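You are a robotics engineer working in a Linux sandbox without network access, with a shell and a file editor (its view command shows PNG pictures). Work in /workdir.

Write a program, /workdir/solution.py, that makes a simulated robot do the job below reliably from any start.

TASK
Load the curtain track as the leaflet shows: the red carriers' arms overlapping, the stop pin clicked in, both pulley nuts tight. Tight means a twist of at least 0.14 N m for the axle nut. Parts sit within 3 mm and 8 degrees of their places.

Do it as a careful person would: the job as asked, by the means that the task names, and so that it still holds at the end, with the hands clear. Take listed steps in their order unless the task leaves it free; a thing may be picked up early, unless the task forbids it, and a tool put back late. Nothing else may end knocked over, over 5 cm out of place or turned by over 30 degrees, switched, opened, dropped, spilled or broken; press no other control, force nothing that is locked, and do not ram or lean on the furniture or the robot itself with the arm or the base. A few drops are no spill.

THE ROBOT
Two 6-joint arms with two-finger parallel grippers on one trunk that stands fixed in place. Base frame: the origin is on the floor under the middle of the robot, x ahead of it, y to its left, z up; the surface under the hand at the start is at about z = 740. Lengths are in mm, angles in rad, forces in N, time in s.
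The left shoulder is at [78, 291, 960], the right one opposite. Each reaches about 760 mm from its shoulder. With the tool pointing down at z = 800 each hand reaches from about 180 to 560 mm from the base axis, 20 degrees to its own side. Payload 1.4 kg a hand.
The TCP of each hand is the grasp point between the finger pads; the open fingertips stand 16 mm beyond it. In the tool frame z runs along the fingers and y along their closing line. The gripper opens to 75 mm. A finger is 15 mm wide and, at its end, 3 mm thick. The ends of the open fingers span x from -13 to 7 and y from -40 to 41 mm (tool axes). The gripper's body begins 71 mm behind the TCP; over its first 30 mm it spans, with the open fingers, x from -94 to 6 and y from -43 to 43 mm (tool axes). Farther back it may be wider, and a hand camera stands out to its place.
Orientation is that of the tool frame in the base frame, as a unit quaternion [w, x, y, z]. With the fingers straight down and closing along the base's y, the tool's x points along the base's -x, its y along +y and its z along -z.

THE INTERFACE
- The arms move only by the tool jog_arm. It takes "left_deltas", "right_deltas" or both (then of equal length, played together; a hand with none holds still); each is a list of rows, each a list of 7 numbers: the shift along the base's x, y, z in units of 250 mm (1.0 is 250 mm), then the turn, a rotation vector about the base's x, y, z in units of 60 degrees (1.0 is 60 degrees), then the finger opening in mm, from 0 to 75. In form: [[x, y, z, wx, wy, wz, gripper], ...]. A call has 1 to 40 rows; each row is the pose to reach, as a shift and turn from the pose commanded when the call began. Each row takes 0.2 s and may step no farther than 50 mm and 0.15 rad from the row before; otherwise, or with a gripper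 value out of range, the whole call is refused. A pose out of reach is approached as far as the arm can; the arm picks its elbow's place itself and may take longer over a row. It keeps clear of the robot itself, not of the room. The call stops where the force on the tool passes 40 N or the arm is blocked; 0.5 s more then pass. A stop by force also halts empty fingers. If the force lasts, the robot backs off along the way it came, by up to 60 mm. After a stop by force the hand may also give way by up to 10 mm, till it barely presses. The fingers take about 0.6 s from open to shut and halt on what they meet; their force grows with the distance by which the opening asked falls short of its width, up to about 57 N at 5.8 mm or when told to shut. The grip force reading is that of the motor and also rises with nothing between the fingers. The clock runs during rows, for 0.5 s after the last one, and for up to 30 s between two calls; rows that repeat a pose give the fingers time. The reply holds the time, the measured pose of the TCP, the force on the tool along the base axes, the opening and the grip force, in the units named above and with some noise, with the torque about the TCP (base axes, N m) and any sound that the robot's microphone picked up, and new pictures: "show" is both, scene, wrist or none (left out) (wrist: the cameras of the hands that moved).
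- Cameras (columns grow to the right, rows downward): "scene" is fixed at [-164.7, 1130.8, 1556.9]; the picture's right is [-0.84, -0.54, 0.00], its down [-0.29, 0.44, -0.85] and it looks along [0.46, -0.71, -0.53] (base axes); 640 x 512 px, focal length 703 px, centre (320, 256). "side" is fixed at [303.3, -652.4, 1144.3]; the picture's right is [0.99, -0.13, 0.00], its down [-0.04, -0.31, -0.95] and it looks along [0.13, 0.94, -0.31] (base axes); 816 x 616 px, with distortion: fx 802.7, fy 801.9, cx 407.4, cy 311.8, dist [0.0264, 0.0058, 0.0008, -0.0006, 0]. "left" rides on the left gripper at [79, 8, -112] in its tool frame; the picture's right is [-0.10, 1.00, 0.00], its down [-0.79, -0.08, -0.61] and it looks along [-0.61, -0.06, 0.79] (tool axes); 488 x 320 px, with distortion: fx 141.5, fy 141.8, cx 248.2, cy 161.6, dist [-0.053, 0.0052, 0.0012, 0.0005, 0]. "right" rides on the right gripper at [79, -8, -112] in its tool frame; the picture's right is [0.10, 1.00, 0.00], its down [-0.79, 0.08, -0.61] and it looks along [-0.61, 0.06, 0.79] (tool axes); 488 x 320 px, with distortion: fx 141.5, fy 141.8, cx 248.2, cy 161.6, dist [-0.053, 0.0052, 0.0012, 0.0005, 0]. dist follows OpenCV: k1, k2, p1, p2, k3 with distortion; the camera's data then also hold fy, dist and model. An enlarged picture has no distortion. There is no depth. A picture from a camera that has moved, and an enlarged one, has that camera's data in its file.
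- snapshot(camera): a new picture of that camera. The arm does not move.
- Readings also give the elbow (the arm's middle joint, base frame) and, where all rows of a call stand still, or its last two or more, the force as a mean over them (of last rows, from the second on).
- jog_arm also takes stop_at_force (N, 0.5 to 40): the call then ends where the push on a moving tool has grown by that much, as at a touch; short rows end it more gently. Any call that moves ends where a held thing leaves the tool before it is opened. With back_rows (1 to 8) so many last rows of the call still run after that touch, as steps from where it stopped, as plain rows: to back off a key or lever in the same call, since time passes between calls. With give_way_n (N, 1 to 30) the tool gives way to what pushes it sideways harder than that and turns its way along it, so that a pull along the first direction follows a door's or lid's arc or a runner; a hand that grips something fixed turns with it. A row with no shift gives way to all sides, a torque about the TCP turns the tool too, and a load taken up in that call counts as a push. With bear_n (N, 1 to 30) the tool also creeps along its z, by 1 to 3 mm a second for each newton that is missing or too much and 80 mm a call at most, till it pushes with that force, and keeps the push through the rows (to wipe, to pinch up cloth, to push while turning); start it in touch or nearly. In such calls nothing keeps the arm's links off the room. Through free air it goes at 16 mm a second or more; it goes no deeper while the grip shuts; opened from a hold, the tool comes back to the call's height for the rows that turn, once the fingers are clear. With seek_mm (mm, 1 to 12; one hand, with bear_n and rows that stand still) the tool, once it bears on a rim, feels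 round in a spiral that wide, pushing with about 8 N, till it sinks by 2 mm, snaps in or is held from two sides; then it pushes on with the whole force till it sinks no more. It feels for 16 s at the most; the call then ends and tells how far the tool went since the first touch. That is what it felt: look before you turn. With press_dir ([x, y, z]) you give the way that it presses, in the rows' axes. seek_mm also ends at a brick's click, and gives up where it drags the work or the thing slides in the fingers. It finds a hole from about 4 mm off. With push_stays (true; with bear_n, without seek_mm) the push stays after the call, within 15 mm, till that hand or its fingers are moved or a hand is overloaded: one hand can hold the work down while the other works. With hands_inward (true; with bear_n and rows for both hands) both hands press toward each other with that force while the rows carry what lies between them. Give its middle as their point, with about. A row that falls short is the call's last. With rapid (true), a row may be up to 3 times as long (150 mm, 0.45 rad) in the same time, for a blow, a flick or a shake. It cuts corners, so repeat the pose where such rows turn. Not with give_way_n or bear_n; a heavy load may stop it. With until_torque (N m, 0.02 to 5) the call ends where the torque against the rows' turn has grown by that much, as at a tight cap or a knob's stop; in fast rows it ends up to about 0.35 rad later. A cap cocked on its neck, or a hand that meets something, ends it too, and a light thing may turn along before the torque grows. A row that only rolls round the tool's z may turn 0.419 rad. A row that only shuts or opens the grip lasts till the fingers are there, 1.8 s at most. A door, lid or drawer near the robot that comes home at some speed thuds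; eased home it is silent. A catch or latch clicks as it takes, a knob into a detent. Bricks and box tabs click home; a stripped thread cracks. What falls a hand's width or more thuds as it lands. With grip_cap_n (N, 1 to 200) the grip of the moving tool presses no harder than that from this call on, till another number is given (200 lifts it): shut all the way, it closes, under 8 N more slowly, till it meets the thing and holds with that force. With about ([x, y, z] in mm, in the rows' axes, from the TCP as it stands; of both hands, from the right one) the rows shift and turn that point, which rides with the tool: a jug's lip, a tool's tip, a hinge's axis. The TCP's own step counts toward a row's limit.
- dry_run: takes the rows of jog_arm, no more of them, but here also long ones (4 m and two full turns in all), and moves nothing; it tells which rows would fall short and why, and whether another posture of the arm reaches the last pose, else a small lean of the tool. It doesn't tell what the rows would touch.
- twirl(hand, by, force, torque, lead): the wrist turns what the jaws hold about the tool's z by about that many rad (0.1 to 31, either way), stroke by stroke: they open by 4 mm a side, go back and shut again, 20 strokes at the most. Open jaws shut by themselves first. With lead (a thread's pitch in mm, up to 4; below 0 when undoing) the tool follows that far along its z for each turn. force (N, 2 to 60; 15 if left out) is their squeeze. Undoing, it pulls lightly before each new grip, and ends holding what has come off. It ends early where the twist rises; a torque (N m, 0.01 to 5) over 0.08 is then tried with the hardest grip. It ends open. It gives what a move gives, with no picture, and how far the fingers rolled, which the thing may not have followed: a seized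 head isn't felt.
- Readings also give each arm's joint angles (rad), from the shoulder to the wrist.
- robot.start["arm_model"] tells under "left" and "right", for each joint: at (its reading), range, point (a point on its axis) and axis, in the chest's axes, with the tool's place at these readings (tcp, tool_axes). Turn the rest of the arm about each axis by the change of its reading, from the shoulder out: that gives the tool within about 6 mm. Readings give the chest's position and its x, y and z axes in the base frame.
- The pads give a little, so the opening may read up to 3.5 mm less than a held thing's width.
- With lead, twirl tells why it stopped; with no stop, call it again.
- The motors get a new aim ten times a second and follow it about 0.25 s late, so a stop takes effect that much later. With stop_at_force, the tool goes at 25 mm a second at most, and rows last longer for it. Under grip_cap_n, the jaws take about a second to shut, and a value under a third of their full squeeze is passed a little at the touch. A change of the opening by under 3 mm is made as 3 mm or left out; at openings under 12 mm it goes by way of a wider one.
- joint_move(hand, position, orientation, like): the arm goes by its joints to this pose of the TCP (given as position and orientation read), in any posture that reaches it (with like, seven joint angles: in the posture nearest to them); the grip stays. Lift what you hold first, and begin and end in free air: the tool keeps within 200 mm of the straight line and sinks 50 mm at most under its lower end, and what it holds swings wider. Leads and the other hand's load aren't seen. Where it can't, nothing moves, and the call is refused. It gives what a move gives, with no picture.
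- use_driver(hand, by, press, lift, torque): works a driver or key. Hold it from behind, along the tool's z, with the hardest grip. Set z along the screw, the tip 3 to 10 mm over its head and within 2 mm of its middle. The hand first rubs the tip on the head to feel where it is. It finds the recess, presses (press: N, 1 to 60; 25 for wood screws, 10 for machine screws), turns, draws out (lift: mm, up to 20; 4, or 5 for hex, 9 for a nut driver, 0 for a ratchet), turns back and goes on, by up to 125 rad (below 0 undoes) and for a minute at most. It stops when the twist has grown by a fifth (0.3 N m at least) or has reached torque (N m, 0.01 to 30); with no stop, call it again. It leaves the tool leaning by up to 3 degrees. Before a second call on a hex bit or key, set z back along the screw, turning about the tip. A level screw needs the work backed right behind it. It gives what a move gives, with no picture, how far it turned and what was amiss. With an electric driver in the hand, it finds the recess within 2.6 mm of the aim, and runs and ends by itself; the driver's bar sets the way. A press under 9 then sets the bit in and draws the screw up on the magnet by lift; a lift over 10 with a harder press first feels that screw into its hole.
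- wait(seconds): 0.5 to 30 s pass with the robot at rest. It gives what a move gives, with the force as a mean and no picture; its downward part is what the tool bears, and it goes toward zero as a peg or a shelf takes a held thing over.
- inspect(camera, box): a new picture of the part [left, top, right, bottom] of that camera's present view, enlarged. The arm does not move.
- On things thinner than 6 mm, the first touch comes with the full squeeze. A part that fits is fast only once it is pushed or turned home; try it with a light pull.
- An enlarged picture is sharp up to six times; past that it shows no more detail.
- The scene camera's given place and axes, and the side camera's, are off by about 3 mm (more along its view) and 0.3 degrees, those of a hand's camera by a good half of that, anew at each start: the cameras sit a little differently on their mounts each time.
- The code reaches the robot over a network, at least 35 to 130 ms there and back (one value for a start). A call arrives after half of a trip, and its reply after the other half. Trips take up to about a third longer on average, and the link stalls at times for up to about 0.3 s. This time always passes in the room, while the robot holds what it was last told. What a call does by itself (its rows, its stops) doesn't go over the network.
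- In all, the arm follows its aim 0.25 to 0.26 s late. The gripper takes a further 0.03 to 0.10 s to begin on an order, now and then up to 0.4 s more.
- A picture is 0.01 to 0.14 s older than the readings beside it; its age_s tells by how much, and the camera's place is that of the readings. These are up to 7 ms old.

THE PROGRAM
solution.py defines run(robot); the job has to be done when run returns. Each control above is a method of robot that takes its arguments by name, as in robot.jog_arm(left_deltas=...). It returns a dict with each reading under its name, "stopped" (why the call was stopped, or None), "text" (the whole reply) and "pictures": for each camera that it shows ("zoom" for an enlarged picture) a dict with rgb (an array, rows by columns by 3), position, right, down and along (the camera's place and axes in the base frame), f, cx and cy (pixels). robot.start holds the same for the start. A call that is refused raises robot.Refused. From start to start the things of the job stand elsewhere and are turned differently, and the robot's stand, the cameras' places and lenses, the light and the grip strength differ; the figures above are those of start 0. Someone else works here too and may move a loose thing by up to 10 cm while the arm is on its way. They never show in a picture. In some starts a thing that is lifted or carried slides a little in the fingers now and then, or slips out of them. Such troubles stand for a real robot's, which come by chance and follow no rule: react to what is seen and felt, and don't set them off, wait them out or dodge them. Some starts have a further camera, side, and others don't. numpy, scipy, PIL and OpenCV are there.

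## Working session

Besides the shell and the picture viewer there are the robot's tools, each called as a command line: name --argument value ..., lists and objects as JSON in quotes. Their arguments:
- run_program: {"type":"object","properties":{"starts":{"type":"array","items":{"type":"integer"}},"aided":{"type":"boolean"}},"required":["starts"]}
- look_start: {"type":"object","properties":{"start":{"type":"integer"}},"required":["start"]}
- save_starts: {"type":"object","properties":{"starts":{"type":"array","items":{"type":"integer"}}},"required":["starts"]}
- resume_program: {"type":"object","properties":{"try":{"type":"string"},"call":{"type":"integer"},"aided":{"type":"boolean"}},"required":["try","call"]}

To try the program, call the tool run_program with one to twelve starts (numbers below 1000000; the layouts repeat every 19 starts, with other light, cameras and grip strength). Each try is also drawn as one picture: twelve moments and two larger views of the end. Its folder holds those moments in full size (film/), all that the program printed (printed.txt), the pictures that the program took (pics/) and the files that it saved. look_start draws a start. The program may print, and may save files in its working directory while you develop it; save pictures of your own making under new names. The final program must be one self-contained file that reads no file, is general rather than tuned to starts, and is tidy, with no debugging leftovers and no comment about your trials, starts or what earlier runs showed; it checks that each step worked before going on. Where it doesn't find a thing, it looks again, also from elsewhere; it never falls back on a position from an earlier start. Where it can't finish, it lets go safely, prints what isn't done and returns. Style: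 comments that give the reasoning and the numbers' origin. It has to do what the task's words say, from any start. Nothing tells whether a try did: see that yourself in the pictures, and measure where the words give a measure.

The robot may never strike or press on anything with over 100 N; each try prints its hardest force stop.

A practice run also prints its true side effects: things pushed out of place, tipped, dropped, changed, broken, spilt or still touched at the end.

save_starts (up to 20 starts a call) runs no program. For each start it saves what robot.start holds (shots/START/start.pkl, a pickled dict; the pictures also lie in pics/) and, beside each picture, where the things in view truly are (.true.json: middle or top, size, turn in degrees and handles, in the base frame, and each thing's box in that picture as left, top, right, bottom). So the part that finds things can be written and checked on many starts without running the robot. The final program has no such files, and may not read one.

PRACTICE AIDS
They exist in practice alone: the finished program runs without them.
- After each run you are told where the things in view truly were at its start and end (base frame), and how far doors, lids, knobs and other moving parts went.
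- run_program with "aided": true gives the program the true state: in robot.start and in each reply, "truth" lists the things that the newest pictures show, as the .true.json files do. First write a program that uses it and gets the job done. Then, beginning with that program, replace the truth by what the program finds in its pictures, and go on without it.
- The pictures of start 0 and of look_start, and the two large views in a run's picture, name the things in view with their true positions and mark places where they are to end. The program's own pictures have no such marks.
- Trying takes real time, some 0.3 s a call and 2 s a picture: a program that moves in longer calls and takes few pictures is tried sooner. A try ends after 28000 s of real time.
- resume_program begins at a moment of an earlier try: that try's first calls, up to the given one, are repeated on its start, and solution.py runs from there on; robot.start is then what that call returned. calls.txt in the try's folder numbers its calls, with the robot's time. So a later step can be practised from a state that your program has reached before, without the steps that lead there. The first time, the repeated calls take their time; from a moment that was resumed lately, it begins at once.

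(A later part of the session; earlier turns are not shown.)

```bash
cd /workdir && cat src/50_bench.py src/60_handling.py
```

```text
# ---------------------------------------------------------------------------------------------
# The bench: what is believed to stand where
# ---------------------------------------------------------------------------------------------

class Kind:
    """A sort of part: how many the kit has, and where, how wide and from which headings it is gripped."""

    def __init__(self, name, shape, count, grip_z, width, headings):
        self.name, self.shape, self.count = name, shape, count
        self.grip_z, self.width, self.headings = grip_z, width, headings

    def grip(self, heading, lean, forward=0.0):
        """The hand's pose in the part's axes. The part is taken 6 mm from the fingers' ends."""
        return upright(0, 0, self.grip_z, heading * DEG) @ pose((forward, 0, 0)) @ tool(0, lean * DEG) @ pose((-1, 0, -9))


ANY_HEADING = range(-180, 180, 15)
PINS = Kind("stop pin", PIN, 1, PIN_LENGTH - 3, 2 * PIN_HEAD_RADIUS, ANY_HEADING)
CARRIERS = Kind("carrier", CARRIER, 2, EYE_Z - 1.5, 2 * EYE_RADIUS, (0, 180))
PULLEYS = Kind("pulley", PULLEY, 2, DISC_HEIGHT - 1.5, 2 * PULLEY_RADIUS, ANY_HEADING)
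GLIDERS = Kind("glider", GLIDER, 8, EYE_Z - 1.5, 2 * EYE_RADIUS, (0, 180))
NUTS = Kind("nut", NUT, 2, DISC_HEIGHT - 3.5, 2 * NUT_RADIUS, ANY_HEADING)
RUNNERS, DISCS = (GLIDERS, CARRIERS), (PULLEYS, NUTS)

# How far a part may be from where it is believed: shifts and turns along the table's axes.
ON_TABLE = (6, 6, 0.2, 0.003, 0.003, 0.2)
IN_CHANNEL = (0.7, 6, 0.2, 0.003, 0.003, 0.03)
ON_AXIS = (0.7, 0.7, 4, 0.02, 0.02, 0.001)


class Part:
    def __init__(self, kind, T):
        self.kind, self.shape, self.T = kind, kind.shape, T
        self.place = None    # once it is in or on the track: how far along it belongs
        self.holder = None   # the arm that holds it
        self.in_hand = None  # its pose in that hand's axes

    @property
    def pose(self):
        return self.holder.hand @ self.in_hand if self.holder else self.T


class Bench:
    FIXED = np.diag(np.array([0.05, 0.05, 0.05, 1e-4, 1e-4, 1e-4]) ** 2)

    def __init__(self, robot):
        self.robot = robot
        self.left, self.right = self.arms = Arm(robot, "left"), Arm(robot, "right")
        self.track = None
        self.parts = []
        self.blocks = []  # the pin's block, once it is found

    def on_track(self, x, y, z, yaw=0.0):
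        return self.track @ upright(x, y, z, yaw)

    def place_of(self, part):
        return apply(inv(self.track), part.pose[:3, 3])

    def bodies(self, but=()):
        return [(TRACK, self.track), *self.blocks] + [(p.shape, p.pose) for p in self.parts if p not in but]

    def hands(self):
        return [(hand_shape(round(arm.opening)), arm.hand) for arm in self.arms]

    def find_track(self):
        """Finds the track, lying across in front of the robot, with a fixed camera."""
        poses = [upright(x, y, TABLE_Z, yaw) for x, y, yaw in grid((500, 600), (-50, 50, 150), steps(12, 2) * DEG)]
        for camera in [c for c in ("scene", "side") if c in self.robot.start["pictures"]] * 2:
            view = View(self.robot.snapshot(camera=camera)["pictures"][camera])
            reach = 70 * view.focal[0] / np.linalg.norm(view.eye - (550, 200, TABLE_Z))
            fits = []
            for T in search(view, TRACK, poses, reach, 1.5, keep=6):
                ray = apply(T, (0, CHANNEL_LENGTH / 2, LIP_Z)) - view.eye
                T = shifted(T, ray * (TABLE_Z - T[2, 3]) / ray[2])
                fits.append(Fit([view], TRACK, T, [20, 20, 0.1, 0.002, 0.002, 0.05], scales=(2, 1.5, 1, 0.7)))
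            fit = max(fits, key=lambda f: f.support)
            note("track", camera, fit.T[:2, 3], yaw_of(fit.T), fit.support)  # DEV
            if fit.support > 0.58:
                self.track = upright(*fit.T[:2, 3], TABLE_Z, yaw_of(fit.T))
                return
        raise Failure("the track is not to be seen")

    def measure_mount(self, arm):
        """The camera sits a little off on the hand; the fingers in its picture tell by how much."""
        shape = hand_shape(round(arm.opening))
        view = arm.picture(apply(arm.hand, grid((-20, 7), (-50, 50), (-28, 14))))
        fit = locate([view], shape, [arm.hand], [1.7, 1.7, 1.7, 0.003, 0.003, 0.003], reach=6)
        note("mount", arm.side, to_six(inv(arm.hand) @ fit.T), fit.support, fit=fit)  # DEV
        if fit.support > 0.6:
            arm.mount = inv(fit.T) @ view.T
        return fit.support > 0.6

    def sight_track(self, arm, views, wide=False):
        """Corrects the arm's calibration by where the track shows in these views from its camera."""
        calibration, others = arm.calibration, self.bodies()[1:] + self.hands()
        G = calibration.slopes(arm.q, arm.drag, self.track)
        doubt = G @ calibration.covariance @ G.T + self.FIXED
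        guesses, camera = [self.track], views[0].T
        if wide:  # the hand may be up to some 8 degrees from its reading
            guesses += [camera @ pose((0, 0, z), (0, pan * DEG, roll * DEG)) @ inv(camera) @ self.track
                        for z, pan, roll in grid(steps(9, 9), steps(3, 3), steps(8, 2))]
        fit = locate(views, TRACK, guesses, doubt, 60 if wide else 7, others, tries=8 if wide else 2)
        note("sight", arm.side, to_six(inv(arm.hand) @ self.track @ inv(fit.T) @ arm.hand) * [1, 1, 1, 57, 57, 57], fit.support, fit.count, fit=fit)  # DEV
        if fit.support < 0.5 or fit.count < 80:
            return False
        calibration.learn(arm.q, arm.drag, self.track, self.FIXED, fit)
        for view in views:
            view.T = arm.hand @ arm.mount
        return True

    def close_up(self, arm, part, margin):
        """An enlarged view of a part and so many mm round it, with the calibration brought up to date."""
        low, high = part.shape.low - margin, part.shape.high + margin
        for _ in range(2):
            whole, view = arm.picture(), arm.picture(apply(part.pose, grid(*zip(low, high))), margin=0)
            if self.sight_track(arm, [whole, view]):
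                break
            arm.calibration.distrust()
            if not self.sight_track(arm, [whole], wide=True):
                break
            view.T = whole.T
        return view

    def sight_part(self, arm, part, doubt, reach):
        """Measures a part from close by; False if it does not stand within reach of where it was."""
        view, calibration = self.close_up(arm, part, reach + 5), arm.calibration
        own = np.kron(np.eye(2), part.T[:3, :3].T) * doubt
        own = own @ own.T
        G = calibration.slopes(arm.q, arm.drag, part.T)
        fit = locate([view], part.shape, [part.T], G @ calibration.covariance @ G.T + own, reach,
                     self.bodies(but=[part]) + self.hands())
        note("part", to_six(inv(part.T) @ fit.T) * [1, 1, 1, 57, 57, 57], fit.support, fit.count, fit=fit)  # DEV
        if fit.support > 0.45:
            part.T = calibration.learn(arm.q, arm.drag, part.T, own, fit)
        return fit.support > 0.45

    def fit_held(self, part, view, swing):
        """Looks for a part in the fingers, where it may have swung by up to so many degrees."""
        pinch = pose((0, 0, part.kind.grip_z))
        pinch[:3, :3] = part.in_hand[:3, :3].T
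        turns = sorted(grid(steps(swing / 2, 12), steps(swing, 12), [0]) * DEG, key=np.linalg.norm)
        guesses = [part.pose @ pinch @ pose(turn=turn) @ inv(pinch) for turn in turns]
        doubt = (1 + swing / 4) * np.array([1, 1, 1, 0.03, 0.03, 0.03])
        fit = locate([view], part.shape, guesses, doubt, 6 + swing / 8, self.bodies(but=[part]) + self.hands(),
                     tries=2 + swing // 8)
        note("held", to_six(inv(part.pose) @ fit.T) * [1, 1, 1, 57, 57, 57], fit.support, fit.count, fit=fit)  # DEV
        return fit

    def look(self, part):
        """Measures a held part against the track and the hand; gives its place in the track's axes."""
        view, best, score = self.close_up(part.holder, part, 15), None, 0.4
        for swing in (0, 12, 60):
            fit = self.fit_held(part, view, swing)
            luck = 0.012 * np.sqrt(swing)  # a wider search finds more edges by chance
            if fit.support - luck > score:
                best, score = fit, fit.support - luck
            if score > 0.55:
                break
        if not best:
            raise Failure(f"the {part.kind.name} is not to be seen in the fingers")
        part.in_hand = inv(part.holder.hand) @ best.T
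        note("AT", self.place_of(part), part.pose[:2, 2] * 57, wrap(yaw_of(part.pose), np.pi) * 57)  # DEV
        return self.place_of(part)


# ---------------------------------------------------------------------------------------------
# Finding, taking and carrying the loose parts
# ---------------------------------------------------------------------------------------------

def above(T, height):
    return shifted(T, (0, 0, height))


Grip = namedtuple("Grip", "merit T gap room")


class Handling(Bench):
    HOVER = 35.0     # the hand stops this far over a part to look at it
    GAP = 16.0       # the fingers open by this much more than the part is wide
    ROOM = 6.0       # a gap that plain moves are sure to keep
    HOLD = 20.0      # N; ample for parts of a few grams

    def __init__(self, robot):
        super().__init__(robot)
        self.surveys = 0

    def held_by(self, arm):
        return next((part for part in self.parts if part.holder is arm), None)

    def travel(self, arm, goal, opening=None):
        """Goes up, across and down to a pose, higher than any part that may stand on the table."""
        part = self.held_by(arm)
        movers = [(hand_shape(round(max(arm.opening, opening or 0)), True), np.eye(4))]
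        movers += [(part.shape, part.in_hand)] if part else []
        bodies = self.bodies(but=[part])

        def raised(T, height):
            lowest = min(apply(T @ U, shape.skeleton)[:, 2].min() for shape, U in movers)
            return arm.nearest(above(T, max(0, TABLE_Z + height - lowest)))

        for height in GLIDER.high[2] + np.array([14, 34, 14 + FLOOR_Z, 90]):
            A, B = raised(arm.hand, height), raised(goal, height)
            way = arm.way(A, B)
            passes = [between(*leg, share) for leg in zip([A, *way], way) for share in np.linspace(0, 1, 24 // len(way))]
            if all(clearance(shape, T @ U, bodies) > 10 for T in passes for shape, U in movers):
                break
        if A[2, 3] > arm.hand[2, 3] + 3:
            arm.move(A, speed=100)
        arm.move(*way, goal, opening=opening)

    def rest(self, arm):
        """A pose up and aside, out of the other hand's way."""
        return pose((300, 380 if arm is self.left else -380, 980)) @ tool(0, 0)

    def park(self, arm):
        if np.linalg.norm((arm.hand - self.rest(arm))[:3, 3]) > 40:
            self.travel(arm, self.rest(arm))

    def make_room(self, arm):
        self.park(self.right if arm is self.left else self.left)

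    def survey(self):
        """Looks the table over for the parts that are not accounted for, each time from other places."""
        aside = (0, -30, 30, -15, 15)[self.surveys % 5]
        self.surveys += 1
        spots = apply(self.track, grid(np.arange(-260, 60, 4), np.arange(-300, 620, 4), [0]))
        charts = []
        for arm, stations in ((self.right, ((-160, 200, 0), (-110, 140, 120))),
                              (self.left, ((260, 210, 0), (90, 200, 0), (220, 150, -110), (440, 200, 0)))):
            self.make_room(arm)
            for y, z, heading in stations:
                choices = [self.on_track(x, y + aside, z) @ tool(heading * DEG, 0)
                           for x in range(-30 if heading else -130, -300, -15)]
                self.travel(arm, next(T for T in choices if arm.joints_for(T) is not None), opening=75)
                if not arm.calibrated:
                    self.measure_mount(arm)
                ahead = upright(*(arm.hand @ arm.mount)[:2, 3], TABLE_Z, heading * DEG)
                views = [arm.picture(), arm.picture(apply(ahead, grid((-20, 270), (-170, 170), (0, 40))), 0)]
                if self.sight_track(arm, views, wide=not arm.calibrated):
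                    arm.calibrated = True
                if arm.calibrated:
                    charts.append(Chart(views[1], spots, self.bodies(), self.hands()))
        for kind, yaws in ((PINS, [0]), (CARRIERS, steps(180, 15)), (PULLEYS, [0]), (GLIDERS, steps(90, 15)), (NUTS, [0])):
            missing = kind.count - sum(part.kind is kind for part in self.parts)
            height = PIN_IN_BLOCK_Z if kind is PINS else 0
            for T in spot(kind.shape, missing, charts, spots + (0, 0, height), np.array(yaws) * DEG):
                self.parts.append(Part(kind, T))
                if kind is PINS:
                    self.blocks = [(PIN_BLOCK, upright(*T[:2, 3], TABLE_Z, yaw_of(self.track)))]
                    for chart in charts:
                        chart.blank(self.blocks[0])

    def reaches(self, arm, hand, way_out=(0, 0, 0)):
        free = shifted(hand, way_out)
        return all(arm.joints_for(T, spare=spare) is not None for T, spare in ((hand, 1), (above(free, 75), 0.6)))

    def room_for_hand(self, part, hand, gap):
        """How near a hand that comes down to a part passes to other things, up to ROOM."""
        shape, bodies = hand_shape(round(part.kind.width + gap), True), self.bodies(but=[part])
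        return min(clearance(shape, above(hand, height), bodies, self.ROOM) for height in (0, 10, 20, self.HOVER))

    def grips_for(self, arm, part, headings, leans, least_room):
        """The grips by which an arm can take a part, best first.

        Where room is short the fingers open less, and sit a little askew or off the part's middle.
        """
        outward = part.T[:2, 3] - arm.chain.points[0, :2]
        natural = (np.arctan2(outward[1], outward[0]) - yaw_of(part.T)) / DEG
        way_out, grips = self.way_out(part), []
        for heading, lean, skew in grid(headings, leans, (0, -12, 12) if part.kind in RUNNERS else [0]):
            if not self.reaches(arm, part.T @ part.kind.grip(heading + skew, lean), way_out):
                continue
            for gap, forward in grid((self.GAP, 9), (0, -3, 3, -6, 6)):
                T = part.kind.grip(heading + skew, lean, forward)
                room = self.room_for_hand(part, part.T @ T, gap)
                fuss = (abs(wrap(heading - natural, 360)) / 50 + abs(lean - leans[0]) / 20 + abs(skew) / 10
                        + abs(forward) / 6 + (self.GAP - gap) / 10)
                if room > least_room:
                    grips.append(Grip(room - fuss, T, gap, room))
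                if room >= self.ROOM:
                    break
        return sorted(grips, key=lambda grip: -grip.merit)

    def way_out(self, part):
        """How far to draw a part along the table before it can be lifted: it may reach under the track."""
        bodies = self.bodies(but=[part])

        def merit(by):
            drawn = min(clearance(part.shape, shifted(part.T, share * by), bodies, 1.5) for share in (0.3, 0.6))
            lifted = min(clearance(part.shape, above(shifted(part.T, by), h), bodies[:1], 6) for h in range(0, 60, 8))
            return 2 * drawn + lifted - 0.03 * np.linalg.norm(by)

        if clearance(part.shape, part.T, bodies[:1], 40) >= 40:
            return np.zeros(3)
        return max([np.zeros(3), *(by for length in (8, 16, 28, 45) for by in circle(length, 0, corners=8))], key=merit)

    def confirm(self, arm, part, reach):
        """Measures a loose part anew. One that has been moved is forgotten, and so will be searched for."""
        if not self.sight_part(arm, part, ON_TABLE, reach):
            self.parts.remove(part)
            raise Failure(f"a {part.kind.name} is no longer where it was")

    def take(self, part, arm, grip):
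        """Picks a part up, looking twice on the way whether it is still there."""
        note("TAKE", arm.side, part.kind.name, part.T[:3, 3], yaw_of(part.T) / DEG, grip.merit, grip.gap, grip.room)  # DEV
        self.make_room(arm)
        self.travel(arm, above(part.T @ grip.T, self.HOVER), opening=part.kind.width + grip.gap)
        self.confirm(arm, part, reach=14)
        arm.move(above(part.T @ grip.T, 28), speed=60)
        if grip.room < self.ROOM or grip.gap < self.GAP:
            arm.aim(above(part.T @ grip.T, 28), (1, 1, 4))
        arm.move(part.T @ grip.T, speed=50)
        self.confirm(arm, part, reach=6)
        way_out = self.way_out(part)
        arm.aim(part.T @ grip.T, (1.5, 2, 1.5), tries=4)
        self.grasp(arm, part)
        free = shifted(arm.hand, way_out)
        if way_out.any():
            arm.move(free, speed=30)
            arm.aim(free, (2, 2, 4), tries=3)
        arm.move(above(free, 70), speed=80)

    def grasp(self, arm, part):
        arm.fingers(0, self.HOLD)
        if not -3.5 < arm.opening - part.kind.width < 1.5:  # the pads give by up to 3.5 mm
            raise Failure(f"the fingers missed the {part.kind.name}")
        part.holder, part.in_hand = arm, inv(arm.hand) @ part.T
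        part.in_hand[1, 3] -= apply(part.in_hand, (0, 0, part.kind.grip_z))[1]

    def release(self, part, T, gap):
        """Lets go of a part that rests at T and rises from it."""
        arm = part.holder
        part.holder, part.T = None, T
        arm.fingers(part.kind.width + gap)
        arm.move(above(arm.hand, self.HOVER), speed=60)

    def free_places(self, part, headings):
        """Upright poses for a part before the track, well clear of all else; the handiest come first."""
        if part.kind is PINS:  # it stands only in its block
            return [above(self.blocks[0][1], PIN_IN_BLOCK_Z) @ upright(0, 0, 0, h * DEG) for h in headings]
        bodies = self.bodies(but=[part])
        spots = sorted(grid(np.arange(-180, -70, 25), np.arange(-60, 480, 25)),
                       key=lambda xy: np.linalg.norm(xy - self.place_of(part)[:2]))
        turns = (0, 20, -20, 45, -45, 90, -90) if part.kind in RUNNERS else [0]
        places = (self.on_track(*xy, 0, (turn - heading) * DEG) for turn in turns for xy in spots for heading in headings)
        return (T for T in places if clearance(part.shape, T, bodies, 20) >= 20)

    def place_for(self, arm, part, grip, headings):
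        """The handiest free place at which an arm can set a part down with this grip, if there is one."""
        return next((T for T in self.free_places(part, headings) if self.reaches(arm, T @ grip)
                     and self.room_for_hand(part, T @ grip, self.GAP) >= self.ROOM), None)

    def set_down(self, part, headings):
        arm = part.holder
        T = self.place_for(arm, part, inv(part.in_hand), headings)
        if T is None:
            raise Failure(f"there is no place to set the {part.kind.name} down")
        note("SET DOWN", T[:3, 3], yaw_of(T) / DEG)  # DEV
        self.travel(arm, above(T, 20) @ inv(part.in_hand))
        self.sight_track(arm, [arm.picture()])
        arm.aim(above(T, 20) @ inv(part.in_hand), (1, 1, 3), part.in_hand[:3, 3], tries=4)
        arm.move(above(T, -3) @ inv(part.in_hand), speed=30)
        self.release(part, upright(*part.pose[:2, 3], T[2, 3], yaw_of(part.pose)), self.GAP)

    def drag(self, part):
        """Draws a pulley or nut out of a corner, by a corner of the shut fingertips in its bore."""
        arm, bodies, fingers = self.left, self.bodies(but=[part]), hand_shape(0, True)

        def hook(heading):
            return pose(apply(part.T, (0, 0, DISC_HEIGHT - 4))) @ tool(heading * DEG, 42 * DEG) @ pose((-6, 0, -14))

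        def merit(heading, by):
            shifts = [share * by for share in (0, 0.3, 0.6, 1)]
            return (3 * min(clearance(fingers, shifted(hook(heading), shift), bodies, self.ROOM) for shift in shifts)
                    + 5 * min(clearance(part.shape, shifted(part.T, shift), bodies, 1) for shift in shifts[1:])
                    + min(clearance(part.shape, above(shifted(part.T, by), h), bodies, 20) for h in (0, FLOOR_Z - 7)))

        ways = [(h, by) for h in steps(60, 15) for by in circle(30, 0, corners=12) if self.reaches(arm, hook(h), by)]
        if not ways:
            raise Failure(f"the {part.kind.name} is out of reach")
        heading, by = max(ways, key=lambda way: merit(*way))
        note("DRAG", heading, by, merit(heading, by))  # DEV
        self.make_room(arm)
        self.travel(arm, above(hook(heading), 2 * self.HOVER), opening=0)
        arm.move(above(hook(heading), 20), speed=60)
        self.confirm(arm, part, reach=14)
        arm.move(above(hook(heading), 8), speed=30)
        arm.aim(above(hook(heading), 8), (1.2, 1.2, 3))
        arm.move(hook(heading), speed=20)
        arm.move(shifted(hook(heading), by), speed=20, down=2)
        part.T = shifted(part.T, (arm.hand - hook(heading))[:3, 3] * (1, 1, 0))
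        arm.move(above(arm.hand, self.HOVER), speed=60)
        self.confirm(arm, part, reach=25)

    def choose_grip(self, arm, part, headings, leans):
        """A grip with which this arm can fit the part; else one by which either can move it nearer."""
        for grip in self.grips_for(arm, part, headings, leans, least_room=2):
            return arm, grip
        for helper in sorted(self.arms, key=lambda a: np.linalg.norm(a.chain.points[0] - part.T[:3, 3])):
            for grip in self.grips_for(helper, part, part.kind.headings, (25, 20, 30, 10, 40, 0, 50), least_room=-1):
                if self.place_for(helper, part, grip.T, headings) is not None:
                    return helper, grip
        if part.kind not in DISCS:
            raise Failure(f"no hand can take the {part.kind.name} where it is")
        return None

    def choose_part(self, kind, headings):
        """A loose part that faces the right way if one does; those beside the track's far end go first."""
        if sum(part.kind is kind for part in self.parts) < kind.count:
            self.survey()
        loose = [part for part in self.parts if part.kind is kind and part.place is None]
        if not loose:
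            raise Failure(f"no {kind.name} is to be seen")
        return min(loose, key=lambda p: (max(np.cos(yaw_of(p.T) + h * DEG) for h in headings) < 0, -p.T[1, 3]))

    def fetch(self, arm, kind, headings, leans):
        """Gets a loose part of this kind into the hand, with one of the grips that fitting it needs."""
        part = self.held_by(self.left) or self.held_by(self.right) or self.choose_part(kind, headings)
        for _ in range(4):
            if not part.holder:
                choice = self.choose_grip(arm, part, headings, leans)
                if not choice:
                    self.drag(part)
                    continue
                self.take(part, *choice)
            self.look(part)
            off = min(np.linalg.norm(turn_of(part.in_hand @ kind.grip(heading, leans[0]))) for heading in headings)
            lean = np.arctan2(-part.in_hand[0, 2], -part.in_hand[2, 2]) / DEG
            if part.holder is arm and off < 20 * DEG and abs(lean - leans[0]) < 7:
                return part
            self.set_down(part, headings)
        raise Failure(f"the {kind.name} cannot be gripped as it has to be")
```

```bash
cd /workdir && cat src/70_job.py src/90_run.py
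```

```text
# ---------------------------------------------------------------------------------------------
# The steps of the leaflet
# ---------------------------------------------------------------------------------------------

class Assembly(Handling):
    LEAN, PIN_LEAN = 38, 50  # degrees; the arms do not reach the track with less
    EYE_GAP = 6.5       # so open, a finger stands midway between two eyes
    RUNNER_GAP = 0.7    # between the runners, measured on the leaflet's view from above
    PITCH = 1.25        # M8

    def holding(self, part, x, y, z, heading=0.0, pitch=0.0):
        """The hand's pose that has its part upright at this place on the track, the hand so headed."""
        closing = part.in_hand[1, :2]  # the fingers' closing line in the part's axes
        own = np.arctan2(-closing[0], closing[1])
        if part.kind in RUNNERS:
            own = np.pi * round(own / np.pi)
        return self.on_track(x, y, z) @ pose(turn=(pitch, 0, 0)) @ upright(0, 0, 0, heading * DEG - own) @ inv(part.in_hand)

    def line_up(self, part, x, y, z, heading, tolerance):
        """Brings a held part to a place in the air, till the camera shows it there."""
        arm = part.holder
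        self.look(part)
        arm.move(self.holding(part, x, y, z, heading), speed=40)
        for _ in range(3):
            arm.aim(self.holding(part, x, y, z, heading), (0.8 * tolerance, 0.8 * tolerance, 3), part.in_hand[:3, 3])
            if abs(self.look(part)[:2] - (x, y)).max() < tolerance:
                break

    def fitted(self, kind, place):
        return next((part for part in self.parts if part.kind is kind and part.place == place), None)

    def over(self, part, heading, lean, height):
        """The hand's pose for a part that is in or on the track, so far above where it would grip."""
        return self.on_track(*self.place_of(part) + (0, 0, height)) @ part.kind.grip(heading, lean)

    def examine(self, arm, part, heading, lean, gap):
        """Measures a part that is in or on the track, from above it; gives its place."""
        self.make_room(arm)
        self.travel(arm, self.over(part, heading, lean, self.HOVER), opening=part.kind.width + gap)
        if not any(self.sight_part(arm, part, IN_CHANNEL if part.kind in RUNNERS else ON_AXIS, reach) for reach in (8, 25)):
            raise Failure(f"the {part.kind.name} is not to be seen on the track")
        return self.place_of(part)

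    def take_again(self, arm, part, heading, lean, gap):
        self.examine(arm, part, heading, lean, gap)
        arm.aim(self.over(part, heading, lean, 28), (1.5, 0.8, 4))
        arm.move(self.over(part, heading, lean, 0), speed=30)
        self.grasp(arm, part)
        self.look(part)

    # Gliders and carriers

    def load_runner(self, kind, headings, place):
        """Stands a glider or carrier on the ledge and slides it down the channel to its place."""
        arm, part = self.left, self.fitted(kind, place)
        if not part:
            part = self.fetch(arm, kind, headings, self.LEAN + np.array([0, -4, 4]))
            start = -part.shape.high[1] - 5
            self.travel(arm, self.holding(part, 0, start, FLOOR_Z + 15))
            self.line_up(part, 0, start, FLOOR_Z + 5, 0, tolerance=1.5)
            arm.move(self.holding(part, 0, start, FLOOR_Z - 2), speed=30)
            self.look(part)
            arm.move(self.holding(part, 0, start + 22, FLOOR_Z - 2), speed=20)
            if self.look(part)[1] < start + 11:
                arm.move(self.holding(part, 0, start, FLOOR_Z), speed=30)
                raise Failure(f"the {kind.name} caught on the track's mouth")
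            part.place = place
        if part.holder:
            self.slide(part)
        self.check_runner(part)

    def slide(self, part):
        """Slides a held runner along the channel and leaves it at its place.

        Pushed by its tall eye, the foot tips and wedges under the lips; so it is held half way up its
        play of 1.5 mm and tilted a little the other way. Short moves keep a jam harmless.
        """
        arm = part.holder

        def riding(y, way):
            return self.holding(part, 0, y, FLOOR_Z + 1.3, pitch=way * 0.4 / (part.shape.high[1] - 3))

        y = self.place_of(part)[1]
        for count in range(24):
            way, rest = np.sign(part.place - y), abs(part.place - y)
            if rest < 0.9:
                break
            goal = y + way * min(40 if y > 15 else 20, rest)
            if rest > 5:
                arm.move(riding(goal, way), speed=50 if rest > 40 else 30)
            else:
                arm.aim(shifted(arm.hand, (goal - y) * self.track[:3, 1]), (3, 0.6, 3), part.in_hand[:3, 3])
            y = self.place_of(part)[1]
            jammed = abs(goal - y) > 10
            if jammed:
                note("JAM")  # DEV
                arm.move(riding(self.look(part)[1] - 5 * way, way), speed=30)
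            if jammed or rest < 80 or count % 2:
                y = self.look(part)[1]
        self.release(part, self.on_track(0, y, FLOOR_Z, yaw_of(inv(self.track) @ part.pose)), self.EYE_GAP)

    def check_runner(self, part):
        """Measures where a runner stands in the channel, and takes it again if it is not well within 3 mm."""
        for limit in (1.5, 1.5, 2.2):
            y = self.examine(self.left, part, 0, self.LEAN, self.EYE_GAP)[1]
            note("FINAL", part.place, self.place_of(part) - (0, part.place, 0))  # DEV
            if abs(y - part.place) < limit:
                return
            self.take_again(self.left, part, 0, self.LEAN, self.EYE_GAP)
            self.slide(part)
        raise Failure(f"the {part.kind.name} does not stay at its place")

    def check_runners(self):
        for part in sorted((part for part in self.parts if part.kind in RUNNERS), key=lambda p: -p.place):
            if part.holder:
                self.slide(part)
            self.check_runner(part)

    # The stop pin

    def pin_heading(self):
        """The fingers have to close across the track, as the pin's head all but touches the last glider."""
        home = self.on_track(0, PIN_HOLE_Y, PIN_HOME_Z)
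        return next((h for h in (70, 65, 60, 55) if self.reaches(self.right, home @ PINS.grip(h, self.PIN_LEAN))), 50)

    def insert_pin(self, heading):
        """Lowers the pin through the slot, a little short of its hole so as to pass the last glider's eye."""
        arm, short = self.right, PIN_HOLE_Y - 3
        part = self.fetch(arm, PINS, ANY_HEADING, [self.PIN_LEAN])
        self.travel(arm, self.holding(part, 0, short - 5, LIP_Z + 15, heading))
        self.line_up(part, 0, short, LIP_Z + 5, heading, tolerance=1.2)
        arm.move(self.holding(part, 0, short, FLOOR_Z + 7, heading), speed=25)
        if self.look(part)[2] > LIP_Z - 5:
            raise Failure("the pin did not pass the slot")
        part.place = PIN_HOLE_Y
        return part

    def press_pin(self, part, heading):
        """Bears down on the pin, harder each time, till its catch gives way and it jumps home by 7 mm."""
        arm, y = part.holder, PIN_HOLE_Y - 0.5  # under load the hand creeps ahead
        arm.fingers(0, 200)
        z = min(self.place_of(part)[2], FLOOR_Z + 4)  # from here down the catch resists
        for _ in range(3):
            self.line_up(part, 0, y, z, heading, tolerance=1.2)
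            arm.move(self.holding(part, 0, y, z - 3, heading), speed=20)
            if abs(self.look(part)[:2] - (0, y)).max() < 1.7:
                break
        unloaded = copy.deepcopy(arm.calibration)
        try:
            for force in range(4, 36, 4):  # the catch takes up to about 25 N; calls stop at 40
                if self.place_of(part)[2] < PIN_HOME_Z + 3:
                    break
                arm.move(self.holding(part, 0, y, self.place_of(part)[2] - 1, heading), speed=20, down=force)
                self.look(part)
            z = self.place_of(part)[2]
        finally:
            arm.calibration = unloaded  # what it has learned meanwhile is how the links bend
        arm.move(self.holding(part, 0, y, z, heading), speed=20)
        self.release(part, self.on_track(0, PIN_HOLE_Y, z), gap=10)

    def fit_pin(self):
        arm, heading = self.right, self.pin_heading()
        part = self.fitted(PINS, PIN_HOLE_Y) or self.insert_pin(heading)
        if not part.holder:
            self.take_again(arm, part, heading, self.PIN_LEAN, gap=10)
        self.press_pin(part, heading)
        if self.examine(arm, part, heading, self.PIN_LEAN, gap=10)[2] > PIN_HOME_Z + 3:
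            raise Failure("the pin has not clicked in")
        note("PIN", self.place_of(part))  # DEV

    # Pulleys and nuts

    def headings_at(self, kind, y, z):
        """The first and the last heading from which the left hand can hold a part on this axle."""
        good = [h for h in range(-50, 60, 5)
                if self.left.joints_for(self.on_track(AXLE_X, y, z) @ kind.grip(h, self.LEAN)) is not None]
        if not good:
            raise Failure("the axle is out of reach")
        return max(good), min(good)

    def fit_pulley(self, y):
        """Lowers a pulley over the thin stud, centres it anew, and lowers it over the axle's shoulder."""
        arm, part, heading = self.left, self.fitted(PULLEYS, y), np.mean(self.headings_at(PULLEYS, y, FLOOR_Z))
        if not part:
            part = self.fetch(arm, PULLEYS, ANY_HEADING, [self.LEAN])
            self.travel(arm, self.holding(part, AXLE_X, y, STUD_TOP_Z + 15, heading))
            self.line_up(part, AXLE_X, y, STUD_TOP_Z + 5, heading, tolerance=1.5)
        elif not part.holder:
            self.take_again(arm, part, heading, self.LEAN, gap=12)
        self.line_up(part, AXLE_X, y, SHOULDER_Z + 4, heading, tolerance=1.2)
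        if self.place_of(part)[2] > STUD_TOP_Z - 3:
            raise Failure("the pulley did not go over the stud")
        part.place = y
        arm.move(self.holding(part, AXLE_X, y, FLOOR_Z, heading), speed=25)
        self.release(part, self.on_track(AXLE_X, y, self.place_of(part)[2]), gap=12)
        if self.examine(arm, part, heading, self.LEAN, gap=12)[2] > FLOOR_Z + 3:
            raise Failure("the pulley is not down on its axle")
        note("PULLEY", self.place_of(part))  # DEV

    def start_nut(self, y):
        """Sets a nut on its stud and turns it under a light push, which centres it, till it drops on."""
        arm = self.left
        part = self.fetch(arm, NUTS, ANY_HEADING, [self.LEAN])
        first, last = self.headings_at(NUTS, y, STUD_TOP_Z + 15)
        self.travel(arm, self.holding(part, AXLE_X, y, STUD_TOP_Z + 15, (first + last) / 2))
        arm.move(self.holding(part, AXLE_X, y, STUD_TOP_Z + 15, first))
        self.line_up(part, AXLE_X, y, STUD_TOP_Z + 4, first, tolerance=1.0)
        arm.move(self.holding(part, AXLE_X, y, STUD_TOP_Z - 4, first), speed=20)
        self.look(part)
        arm.move(self.holding(part, AXLE_X, y, STUD_TOP_Z - 4, last), speed=100, down=4)
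        z = self.look(part)[2]
        if z > STUD_TOP_Z - 3:
            raise Failure("the nut did not catch its thread")
        part.holder, part.place, part.T = None, y, self.on_track(AXLE_X, y, z)
        arm.fingers(NUTS.width + 12)
        return part

    def stroke(self, part, first, last, pieces=1):
        """Grips a nut anew and turns it from one heading to another; gives the twists felt on the way."""
        arm, twists = self.left, []
        axle = self.on_track(AXLE_X, part.place, self.place_of(part)[2])
        arm.move(axle @ NUTS.grip(first, self.LEAN), opening=NUTS.width + 12)
        arm.aim(axle @ NUTS.grip(first, self.LEAN), (2, 2.5, 1.8), tries=4)
        arm.fingers(0, 40)
        held = inv(axle) @ arm.hand
        try:
            for angle in np.linspace(0, last - first, pieces + 1)[1:]:
                arm.move(axle @ upright(0, 0, 0, angle * DEG) @ held, down=2)
                twists.append(arm.torque[2])
                if sum(twist > 0.25 for twist in twists) == 2:
                    break
        except Failure:  # the pads may slip right off a nut that has come to its seat
            pass
        note("STROKE", np.array(twists) * 100, arm.opening)  # DEV
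        arm.fingers(NUTS.width + 12)
        return twists

    def fit_nut(self, y):
        arm, part = self.left, self.fitted(NUTS, y) or self.start_nut(y)
        first, last = self.headings_at(NUTS, y, self.place_of(part)[2])
        gain = self.PITCH * (first - last) / 360
        self.examine(arm, part, (first + last) / 2, self.LEAN, gap=12)
        for _ in range(20):
            if not self.sight_part(arm, part, ON_AXIS, 6):
                self.examine(arm, part, (first + last) / 2, self.LEAN, gap=12)
            note("NUT", self.place_of(part), self.place_of(part)[2])  # DEV
            strokes = min(int((self.place_of(part)[2] - SHOULDER_Z) / gain), 5)
            for _ in range(strokes):
                self.stroke(part, first, last)
                part.T = above(part.T, -gain)
            if strokes < 1 and sum(twist > 0.25 for twist in self.stroke(part, first, last, (first - last) // 6)) == 2:
                return
        raise Failure("the nut does not come tight")

    def plan(self):
        """The leaflet's steps, each as what it is called, a method and its arguments."""
        todo, edge = [], CHANNEL_LENGTH
        # The second carrier goes in turned round, so that the two arms point at each other and overlap.
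        train = [(GLIDERS, (0, 180))] * 4 + [(CARRIERS, (0,)), (CARRIERS, (180,))] + [(GLIDERS, (0, 180))] * 4
        for number, (kind, headings) in enumerate(train, 1):
            half = kind.shape.high[1]
            edge -= self.RUNNER_GAP + 2 * half
            todo.append((f"runner {number} (a {kind.name})", self.load_runner, kind, headings, edge + half))
        todo += [("stop pin", self.fit_pin), ("runners' places behind the pin", self.check_runners)]
        todo += [(f"pulley {number}", self.fit_pulley, y) for number, y in enumerate(AXLE_YS, 1)]
        todo += [(f"axle nut {number}", self.fit_nut, y) for number, y in enumerate(AXLE_YS, 1)]
        return [("finding the track", self.begin), *todo, ("last check of the runners' places", self.check_runners)]

    def begin(self):
        for arm in self.arms:
            arm.synchronise()
            arm.move(self.rest(arm))
        self.find_track()

    def attempt(self, what, step, *arguments):
        """Tries a step several times; each one goes on from wherever the part then is."""
        note("STEP", what)  # DEV
        for _ in range(5):
            try:
                self.check_hands()
                step(*arguments)
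                return True
            except (Failure, self.robot.Refused) as trouble:
                print(f"{what}: {trouble}")
                note("FAILURE", trouble)  # DEV
        return False

    def check_hands(self):
        """Forgets a part that has left the fingers, and opens fingers that were shut in vain."""
        for arm in self.arms:
            part = self.held_by(arm)
            if part:
                arm.fingers(0, self.HOLD)
                if arm.opening < 3:
                    self.parts.remove(part)
            if not self.held_by(arm) and arm.asked_opening == 0:
                arm.fingers(min(75, arm.opening + 8))

    def leave(self, arm):
        """Sets down what a hand still holds and takes the hand away."""
        part = self.held_by(arm)
        if part and part.place is None:
            self.set_down(part, part.kind.headings)
        elif part:
            self.release(part, part.pose, self.EYE_GAP)
        if self.track is not None:
            self.park(arm)


def run(robot):
    job = Assembly(robot)
    todo = job.plan()
    try:
        while todo and job.attempt(*todo[0]):
            todo.pop(0)
    finally:
        for arm in job.arms:
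            job.attempt(f"clearing the {arm.side} hand", job.leave, arm)
        print("Not done: " + ", ".join(step[0] for step in todo) if todo else "The curtain track is loaded.")
```

```bash
cd /workdir && cat src/10_geom.py src/20_shapes.py
```

```text
import copy
from collections import namedtuple
from functools import cached_property, lru_cache

import cv2
import numpy as np
from scipy.spatial.transform import Rotation


# ---------------------------------------------------------------------------------------------
# Poses: 4 x 4 matrices, lengths in mm
# ---------------------------------------------------------------------------------------------

DEG = np.pi / 180


def unit(v):
    return v / np.maximum(np.linalg.norm(v, axis=-1, keepdims=True), 1e-12)


def pose(shift=(0, 0, 0), turn=(0, 0, 0)):
    T = np.eye(4)
    T[:3, :3] = cv2.Rodrigues(np.array(turn, float))[0]
    T[:3, 3] = shift
    return T


def upright(x, y, z, yaw=0.0):
    return pose((x, y, z), (0, 0, yaw))


def inv(T):
    U = np.eye(4)
    U[:3, :3] = T[:3, :3].T
    U[:3, 3] = -T[:3, :3].T @ T[:3, 3]
    return U


def apply(T, points):
    return np.asarray(points, float) @ T[:3, :3].T + T[:3, 3]


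def turn_of(T):
    return Rotation.from_matrix(T[:3, :3]).as_rotvec()


def to_six(T):
    return np.r_[T[:3, 3], turn_of(T)]


def from_six(v):
    return pose(v[:3], v[3:])


def yaw_of(T):
    return np.arctan2(T[1, 0] - T[0, 1], T[0, 0] + T[1, 1])


def tilt_of(T):
    return np.arccos(np.clip(T[2, 2], -1, 1))


def wrap(angle, period=2 * np.pi):
    return (angle + period / 2) % period - period / 2


def shifted(T, by):
    return pose(by) @ T


def grid(*axes):
    return np.stack(np.meshgrid(*axes, indexing="ij"), -1).reshape(-1, len(axes))


def steps(reach, step):
    count = int(np.ceil(reach / step - 1e-9))
    return np.arange(-count, count + 1) * step


def between(A, B, share):
    """The pose that lies this share of the straight way from A to B."""
    T = A @ pose(turn=share * turn_of(inv(A) @ B))
    T[:3, 3] = A[:3, 3] + share * (B[:3, 3] - A[:3, 3])
    return T


# ---------------------------------------------------------------------------------------------
# Shapes: unions of convex solids. They predict the edges in a picture and measure clearances.
# ---------------------------------------------------------------------------------------------

class Solid:
    """A convex body stretched over a stack of outlines with equally many corners."""

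    def __init__(self, outlines, paint, curved=False, crisp=True):
        rings = np.array(outlines, float)
        ahead = np.roll(rings, -1, axis=1)
        count = rings.shape[1]
        self.rings, self.paint, self.crisp = rings, paint, crisp
        self.centre, self.low, self.high = rings.mean((0, 1)), rings.min((0, 1)), rings.max((0, 1))
        self.radius = np.linalg.norm(rings - self.centre, axis=2).max()
        sides = unit(np.cross(ahead[1:] - rings[:-1], rings[1:] - ahead[:-1]))
        sides *= np.sign(((rings[:-1] - self.centre) * sides).sum(2, keepdims=True))
        caps = unit(np.cross(rings[[0, -1]], ahead[[0, -1]]).sum(1))
        caps *= np.sign(((rings[[0, -1], 0] - self.centre) * caps).sum(1, keepdims=True))
        self.normals = np.r_[sides.reshape(-1, 3), caps]
        self.offsets = (rings.reshape(-1, 3) @ self.normals.T).max(0)
        # An edge is its two ends and the normals of the two faces that meet in it.
        faces = np.r_[np.tile(caps[0], (1, count, 1)), sides, np.tile(caps[1], (1, count, 1))]
        around = np.stack([rings, ahead, faces[:-1], faces[1:]], 2).reshape(-1, 4, 3)
        along = np.stack([rings[:-1], rings[1:], sides, np.roll(sides, 1, axis=1)], 2).reshape(-1, 4, 3)
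        self.edges = np.r_[around, along]
        self.smooth = np.r_[np.zeros(len(around), bool), np.full(len(along), curved)]

    def hit(self, eye, rays):
        """Which unit rays from the eye meet the solid, how far away, and the normal there."""
        to_centre = self.centre - eye
        near = np.flatnonzero(to_centre @ to_centre - np.maximum(rays @ to_centre, 0) ** 2 < self.radius ** 2)
        if not len(near):
            return near, np.zeros(0), np.zeros((0, 3))
        slope = rays[near] @ self.normals.T + 1e-12
        reach = (self.offsets - self.normals @ eye) / slope
        entries = np.where(slope < 0, reach, -np.inf)
        enter, leave = entries.max(1), np.where(slope > 0, reach, np.inf).min(1)
        met = (enter < leave) & (enter > 0)
        return near[met], enter[met], self.normals[entries[met].argmax(1)]


class Shape:
    def __init__(self, solids, holes=()):
        """holes: (outline, normal) of each bore's mouth; it shows as an edge but hides nothing."""
        self.solids = solids
        self.low, self.high = np.min([s.low for s in solids], 0), np.max([s.high for s in solids], 0)
        self.corners = grid(*zip(self.low, self.high))
        edges = [s.edges for s in solids if s.crisp]
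        smooth = [s.smooth for s in solids if s.crisp]
        self.first_hole = sum(map(len, edges))
        for rim, normal in holes:
            normals = np.tile(np.array(normal, float), (len(rim), 1))
            edges.append(np.stack([rim, np.roll(rim, -1, axis=0), normals, normals], 1))
            smooth.append(np.zeros(len(rim), bool))
        edges, smooth = np.concatenate(edges), np.concatenate(smooth)
        # Long edges are cut up, so that each piece is nearly straight even in a distorted picture.
        pieces = np.maximum(1, np.ceil(np.linalg.norm(edges[:, 1] - edges[:, 0], axis=1) / 12)).astype(int)
        self.edge_of = np.repeat(np.arange(len(edges)), pieces)
        self.span = 1.0 / pieces[self.edge_of]
        self.begin = np.concatenate([np.arange(n) / n for n in pieces])
        self.edges, self.smooth = edges, smooth

    def on_edges(self, edge, share):
        ends = self.edges[edge]
        return ends[:, 0] + share[:, None] * (ends[:, 1] - ends[:, 0])

    @cached_property
    def skeleton(self):
        """Points all along the edges. Where two convex solids meet, an edge of one enters the other."""
        points = np.concatenate([np.linspace(a, b, int(np.linalg.norm(b - a) / 3) + 2)
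                                 for solid in self.solids for a, b in solid.edges[:, :2]])
        return points[np.unique(np.round(points / 1.5), axis=0, return_index=True)[1]]

    def distance(self, points, enough):
        """How near the points come, at the least (negative inside); `enough` if they stay farther."""
        points = points[((points > self.low - enough) & (points < self.high + enough)).all(1)]
        for solid in self.solids if len(points) else ():
            near = points[((points > solid.low - enough) & (points < solid.high + enough)).all(1)]
            if len(near):
                enough = min(enough, (near @ solid.normals.T - solid.offsets).max(1).min())
        return enough


def rectangle(x0, x1, y0, y1, z):
    return [(x0, y0, z), (x1, y0, z), (x1, y1, z), (x0, y1, z)]


def box(xs, ys, zs, paint, crisp=True):
    return Solid([rectangle(*xs, *ys, z) for z in zs], paint, crisp=crisp)


def bevelled(half_x, half_y, cut_x, cut_y, z):
    a, b, c, d = half_x, half_y, half_x - cut_x, half_y - cut_y
    return [(x, y, z) for x, y in ((a, d), (c, b), (-c, b), (-a, d), (-a, -d), (-c, -b), (c, -b), (a, -d))]


def circle(radius, z, x=0.0, y=0.0, corners=40):
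    angle = np.arange(corners) * 2 * np.pi / corners
    radius *= 1 + (np.pi / corners) ** 2 / 3  # so that the polygon has the circle's mean radius
    return np.c_[x + radius * np.cos(angle), y + radius * np.sin(angle), np.full(corners, float(z))]


def turned(profile, paint, x=0.0, y=0.0, crisp=True):
    """An upright body of revolution; the profile lists (radius, height)."""
    return Solid([circle(r, z, x, y) for r, z in profile], paint, curved=True, crisp=crisp)


def cast(bodies, eye, rays):
    """What each ray meets first among (shape, pose) bodies: distance, normal, paint, body's index."""
    depth, normal = np.full(len(rays), 1e9), np.zeros((len(rays), 3))
    paint, which = np.zeros(len(rays), int), np.full(len(rays), -1)
    for index, (shape, T) in enumerate(bodies):
        own_eye, own_rays = apply(inv(T), eye), rays @ T[:3, :3]
        for solid in shape.solids:
            met, distance, facing = solid.hit(own_eye, own_rays)
            if len(met):
                first = distance < depth[met]
                met = met[first]
                depth[met], normal[met] = distance[first], facing[first] @ T[:3, :3].T
                paint[met], which[met] = solid.paint, index
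    return depth, normal, paint, which


def clearance(shape, T, bodies, enough=12.0):
    """The narrowest gap between a posed shape and some (shape, pose) bodies, up to `enough`."""
    for other, U in bodies:
        relative = inv(T) @ U
        corners = apply(relative, other.corners)
        if (corners.min(0) < shape.high + enough).all() and (corners.max(0) > shape.low - enough).all():
            enough = shape.distance(apply(relative, other.skeleton), enough)
            enough = other.distance(apply(inv(relative), shape.skeleton), enough)
    return enough


# ---------------------------------------------------------------------------------------------
# The kit and the hand. Sizes are measured from enlarged pictures. Each thing's origin is under its
# middle; the track's is on the table under its mouth, with y running to the closed end and x
# towards the pulley axles.
# ---------------------------------------------------------------------------------------------

TABLE_Z = 740.0
METAL, BLACK, WOOD, WHITE, RED, BLUE, BRASS, ORANGE, HAND = range(1, 10)

FLOOR_Z, LIP_Z = 40.0, 58.0     # the channel's floor and the top of its lips
CHANNEL_LENGTH, LEDGE_LENGTH = 360.0, 34.4
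PIN_HOLE_Y = 20.8
AXLE_X, AXLE_YS = 52.0, (330.0, 40.0)
SHOULDER_Z, STUD_TOP_Z = 55.5, 67.1
EYE_Z, EYE_RADIUS = 44.0, 10.0  # the eye of a glider or carrier, by whose rim it is held
PULLEY_RADIUS, NUT_RADIUS, DISC_HEIGHT = 24.0, 13.0, 14.0
PIN_SHANK, PIN_LENGTH, PIN_HEAD_RADIUS = 25.0, 38.0, 10.0
PIN_IN_BLOCK_Z = 4.0            # height of the pin's tip while it stands in its wooden block
PIN_HOME_Z = LIP_Z - PIN_SHANK  # and when it is clicked in, its head on the lips


def track_shape():
    half, end = 16.8, CHANNEL_LENGTH
    solids = [box((-half, half), (-LEDGE_LENGTH, end + 4), (37, FLOOR_Z), METAL),
              box((-half, half), (end, end + 4), (FLOOR_Z, LIP_Z), BLACK)]
    for side in (-1, 1):
        solids += [box((side * 14, side * half), (0, end), (FLOOR_Z, 55), METAL),
                   box((side * 4.2, side * half), (0, end), (55, LIP_Z), METAL)]
    for y in AXLE_YS:
        solids += [box((half, 74.8), (y - 19.9, y + 19.9), (37, FLOOR_Z), BLACK),
                   turned([(6, FLOOR_Z), (6, SHOULDER_Z - 1), (5, SHOULDER_Z)], METAL, AXLE_X, y),
                   turned([(3.9, SHOULDER_Z), (3.9, STUD_TOP_Z - 0.8), (3.1, STUD_TOP_Z)], METAL, AXLE_X, y)]
    for y in (99.6, 269.7):
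        solids.append(box((-44.1, 44.1), (y - 18.4, y + 18.4), (0, 37), WOOD))
    return Shape(solids, [(circle(4, FLOOR_Z, 0, PIN_HOLE_Y), (0, 0, 1))])


def runner_shape(length, paint, with_arm):
    """A glider or a carrier: a foot with tapered ends, a stem and an eye. The arm points to -y."""
    def section(half, height, y):
        return [(-half, y, 0), (half, y, 0), (half, y, height), (-half, y, height)]

    def eye(radius, x):
        return circle(radius, x, 0, EYE_Z, corners=28)[:, [2, 0, 1]]

    end = length / 2
    solids = [Solid([section(11, 12, -end), section(13, 13.5, 3 - end),
                     section(13, 13.5, end - 3), section(11, 12, end)], paint),
              Solid([bevelled(3, 7, 1.5, 2, z) for z in (13.5, 38)], paint),
              Solid([eye(EYE_RADIUS, x) for x in (-3, 3)], paint, curved=True)]
    if with_arm:
        solids += [box((7.1, 9.4), (-45.9, 5.9), (23.6, 35.4), paint),
                   box((2, 7.1), (-5, 5), (23.6, 35.4), paint, crisp=False)]
    return Shape(solids, [(eye(4.45, 3 * side), (side, 0, 0)) for side in (-1, 1)])


@lru_cache(maxsize=None)
def hand_shape(opening, bulky=False):
    """The gripper in tool axes as it looks, or, if bulky, with all of it that may bump into things."""
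    # Sections of a finger: z, x from and to, and its two faces counted outward from the opening.
    sections = [(13.0, -4, 3.9, -0.3, 2.3), (11.8, -6.5, 6.4, -0.3, 2.5), (-12.3, -28, 6.3, 0.5, 6.8),
                (-28.1, -42.1, 6.3, 1.6, 13.1), (-56, -72, 6.3, 2, 25)]
    if bulky:  # the pads reach some 2 mm farther than the fingers seem to
        sections[:2] = [(15.0, -6, 6, 0, 3), (14.0, -7.5, 7, 0, 3.1)]
    solids = [box((-94, 6), (-50, 50), (-101, -56), HAND, crisp=False),
              Solid([circle(34, z, x=-44, corners=10) for z in (-190, -101)], HAND, crisp=False)]
    for side in (-1, 1):
        rings = [rectangle(x0, x1, side * (opening / 2 + inner), side * (opening / 2 + outer), z)
                 for z, x0, x1, inner, outer in sections]
        solids += [Solid(rings[:3], HAND), Solid(rings[2:4], HAND), Solid(rings[3:], HAND, crisp=False)]
    if bulky:  # the camera, a cube behind its lens, and its stalk
        square = ((68, -120), (90, -104), (106, -125), (84, -141))
        solids += [Solid([[(x, y, z) for x, z in square] for y in (-22, 22)], HAND),
                   box((-12, 80), (-20, 20), (-145, -120), HAND)]
    return Shape(solids)


TRACK = track_shape()
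GLIDER_LENGTH, CARRIER_LENGTH = 30.0, 44.0
GLIDER = runner_shape(GLIDER_LENGTH, WHITE, with_arm=False)
CARRIER = runner_shape(CARRIER_LENGTH, RED, with_arm=True)
PULLEY = Shape([turned([(PULLEY_RADIUS, 0), (PULLEY_RADIUS, 2), (15, 7)], BLUE),
                turned([(15, 7), (PULLEY_RADIUS, 12), (PULLEY_RADIUS, DISC_HEIGHT)], BLUE),
                turned([(18.5, 2), (18.5, 12)], BLUE, crisp=False)], [(circle(6.5, DISC_HEIGHT), (0, 0, 1))])
NUT = Shape([turned([(8, 0), (8, 4)], BRASS, crisp=False),
             turned([(NUT_RADIUS, 4), (NUT_RADIUS, DISC_HEIGHT)], BRASS)], [(circle(4.3, DISC_HEIGHT), (0, 0, 1))])
PIN = Shape([turned([(2, 0), (3.1, 2), (3.1, PIN_SHANK)], METAL),
             turned([(PIN_HEAD_RADIUS, PIN_SHANK), (PIN_HEAD_RADIUS, PIN_LENGTH - 0.8),
                     (PIN_HEAD_RADIUS - 0.8, PIN_LENGTH)], ORANGE)])
PIN_BLOCK = Shape([box((-20, 20), (-20, 20), (0, 18.5), WOOD)])
```

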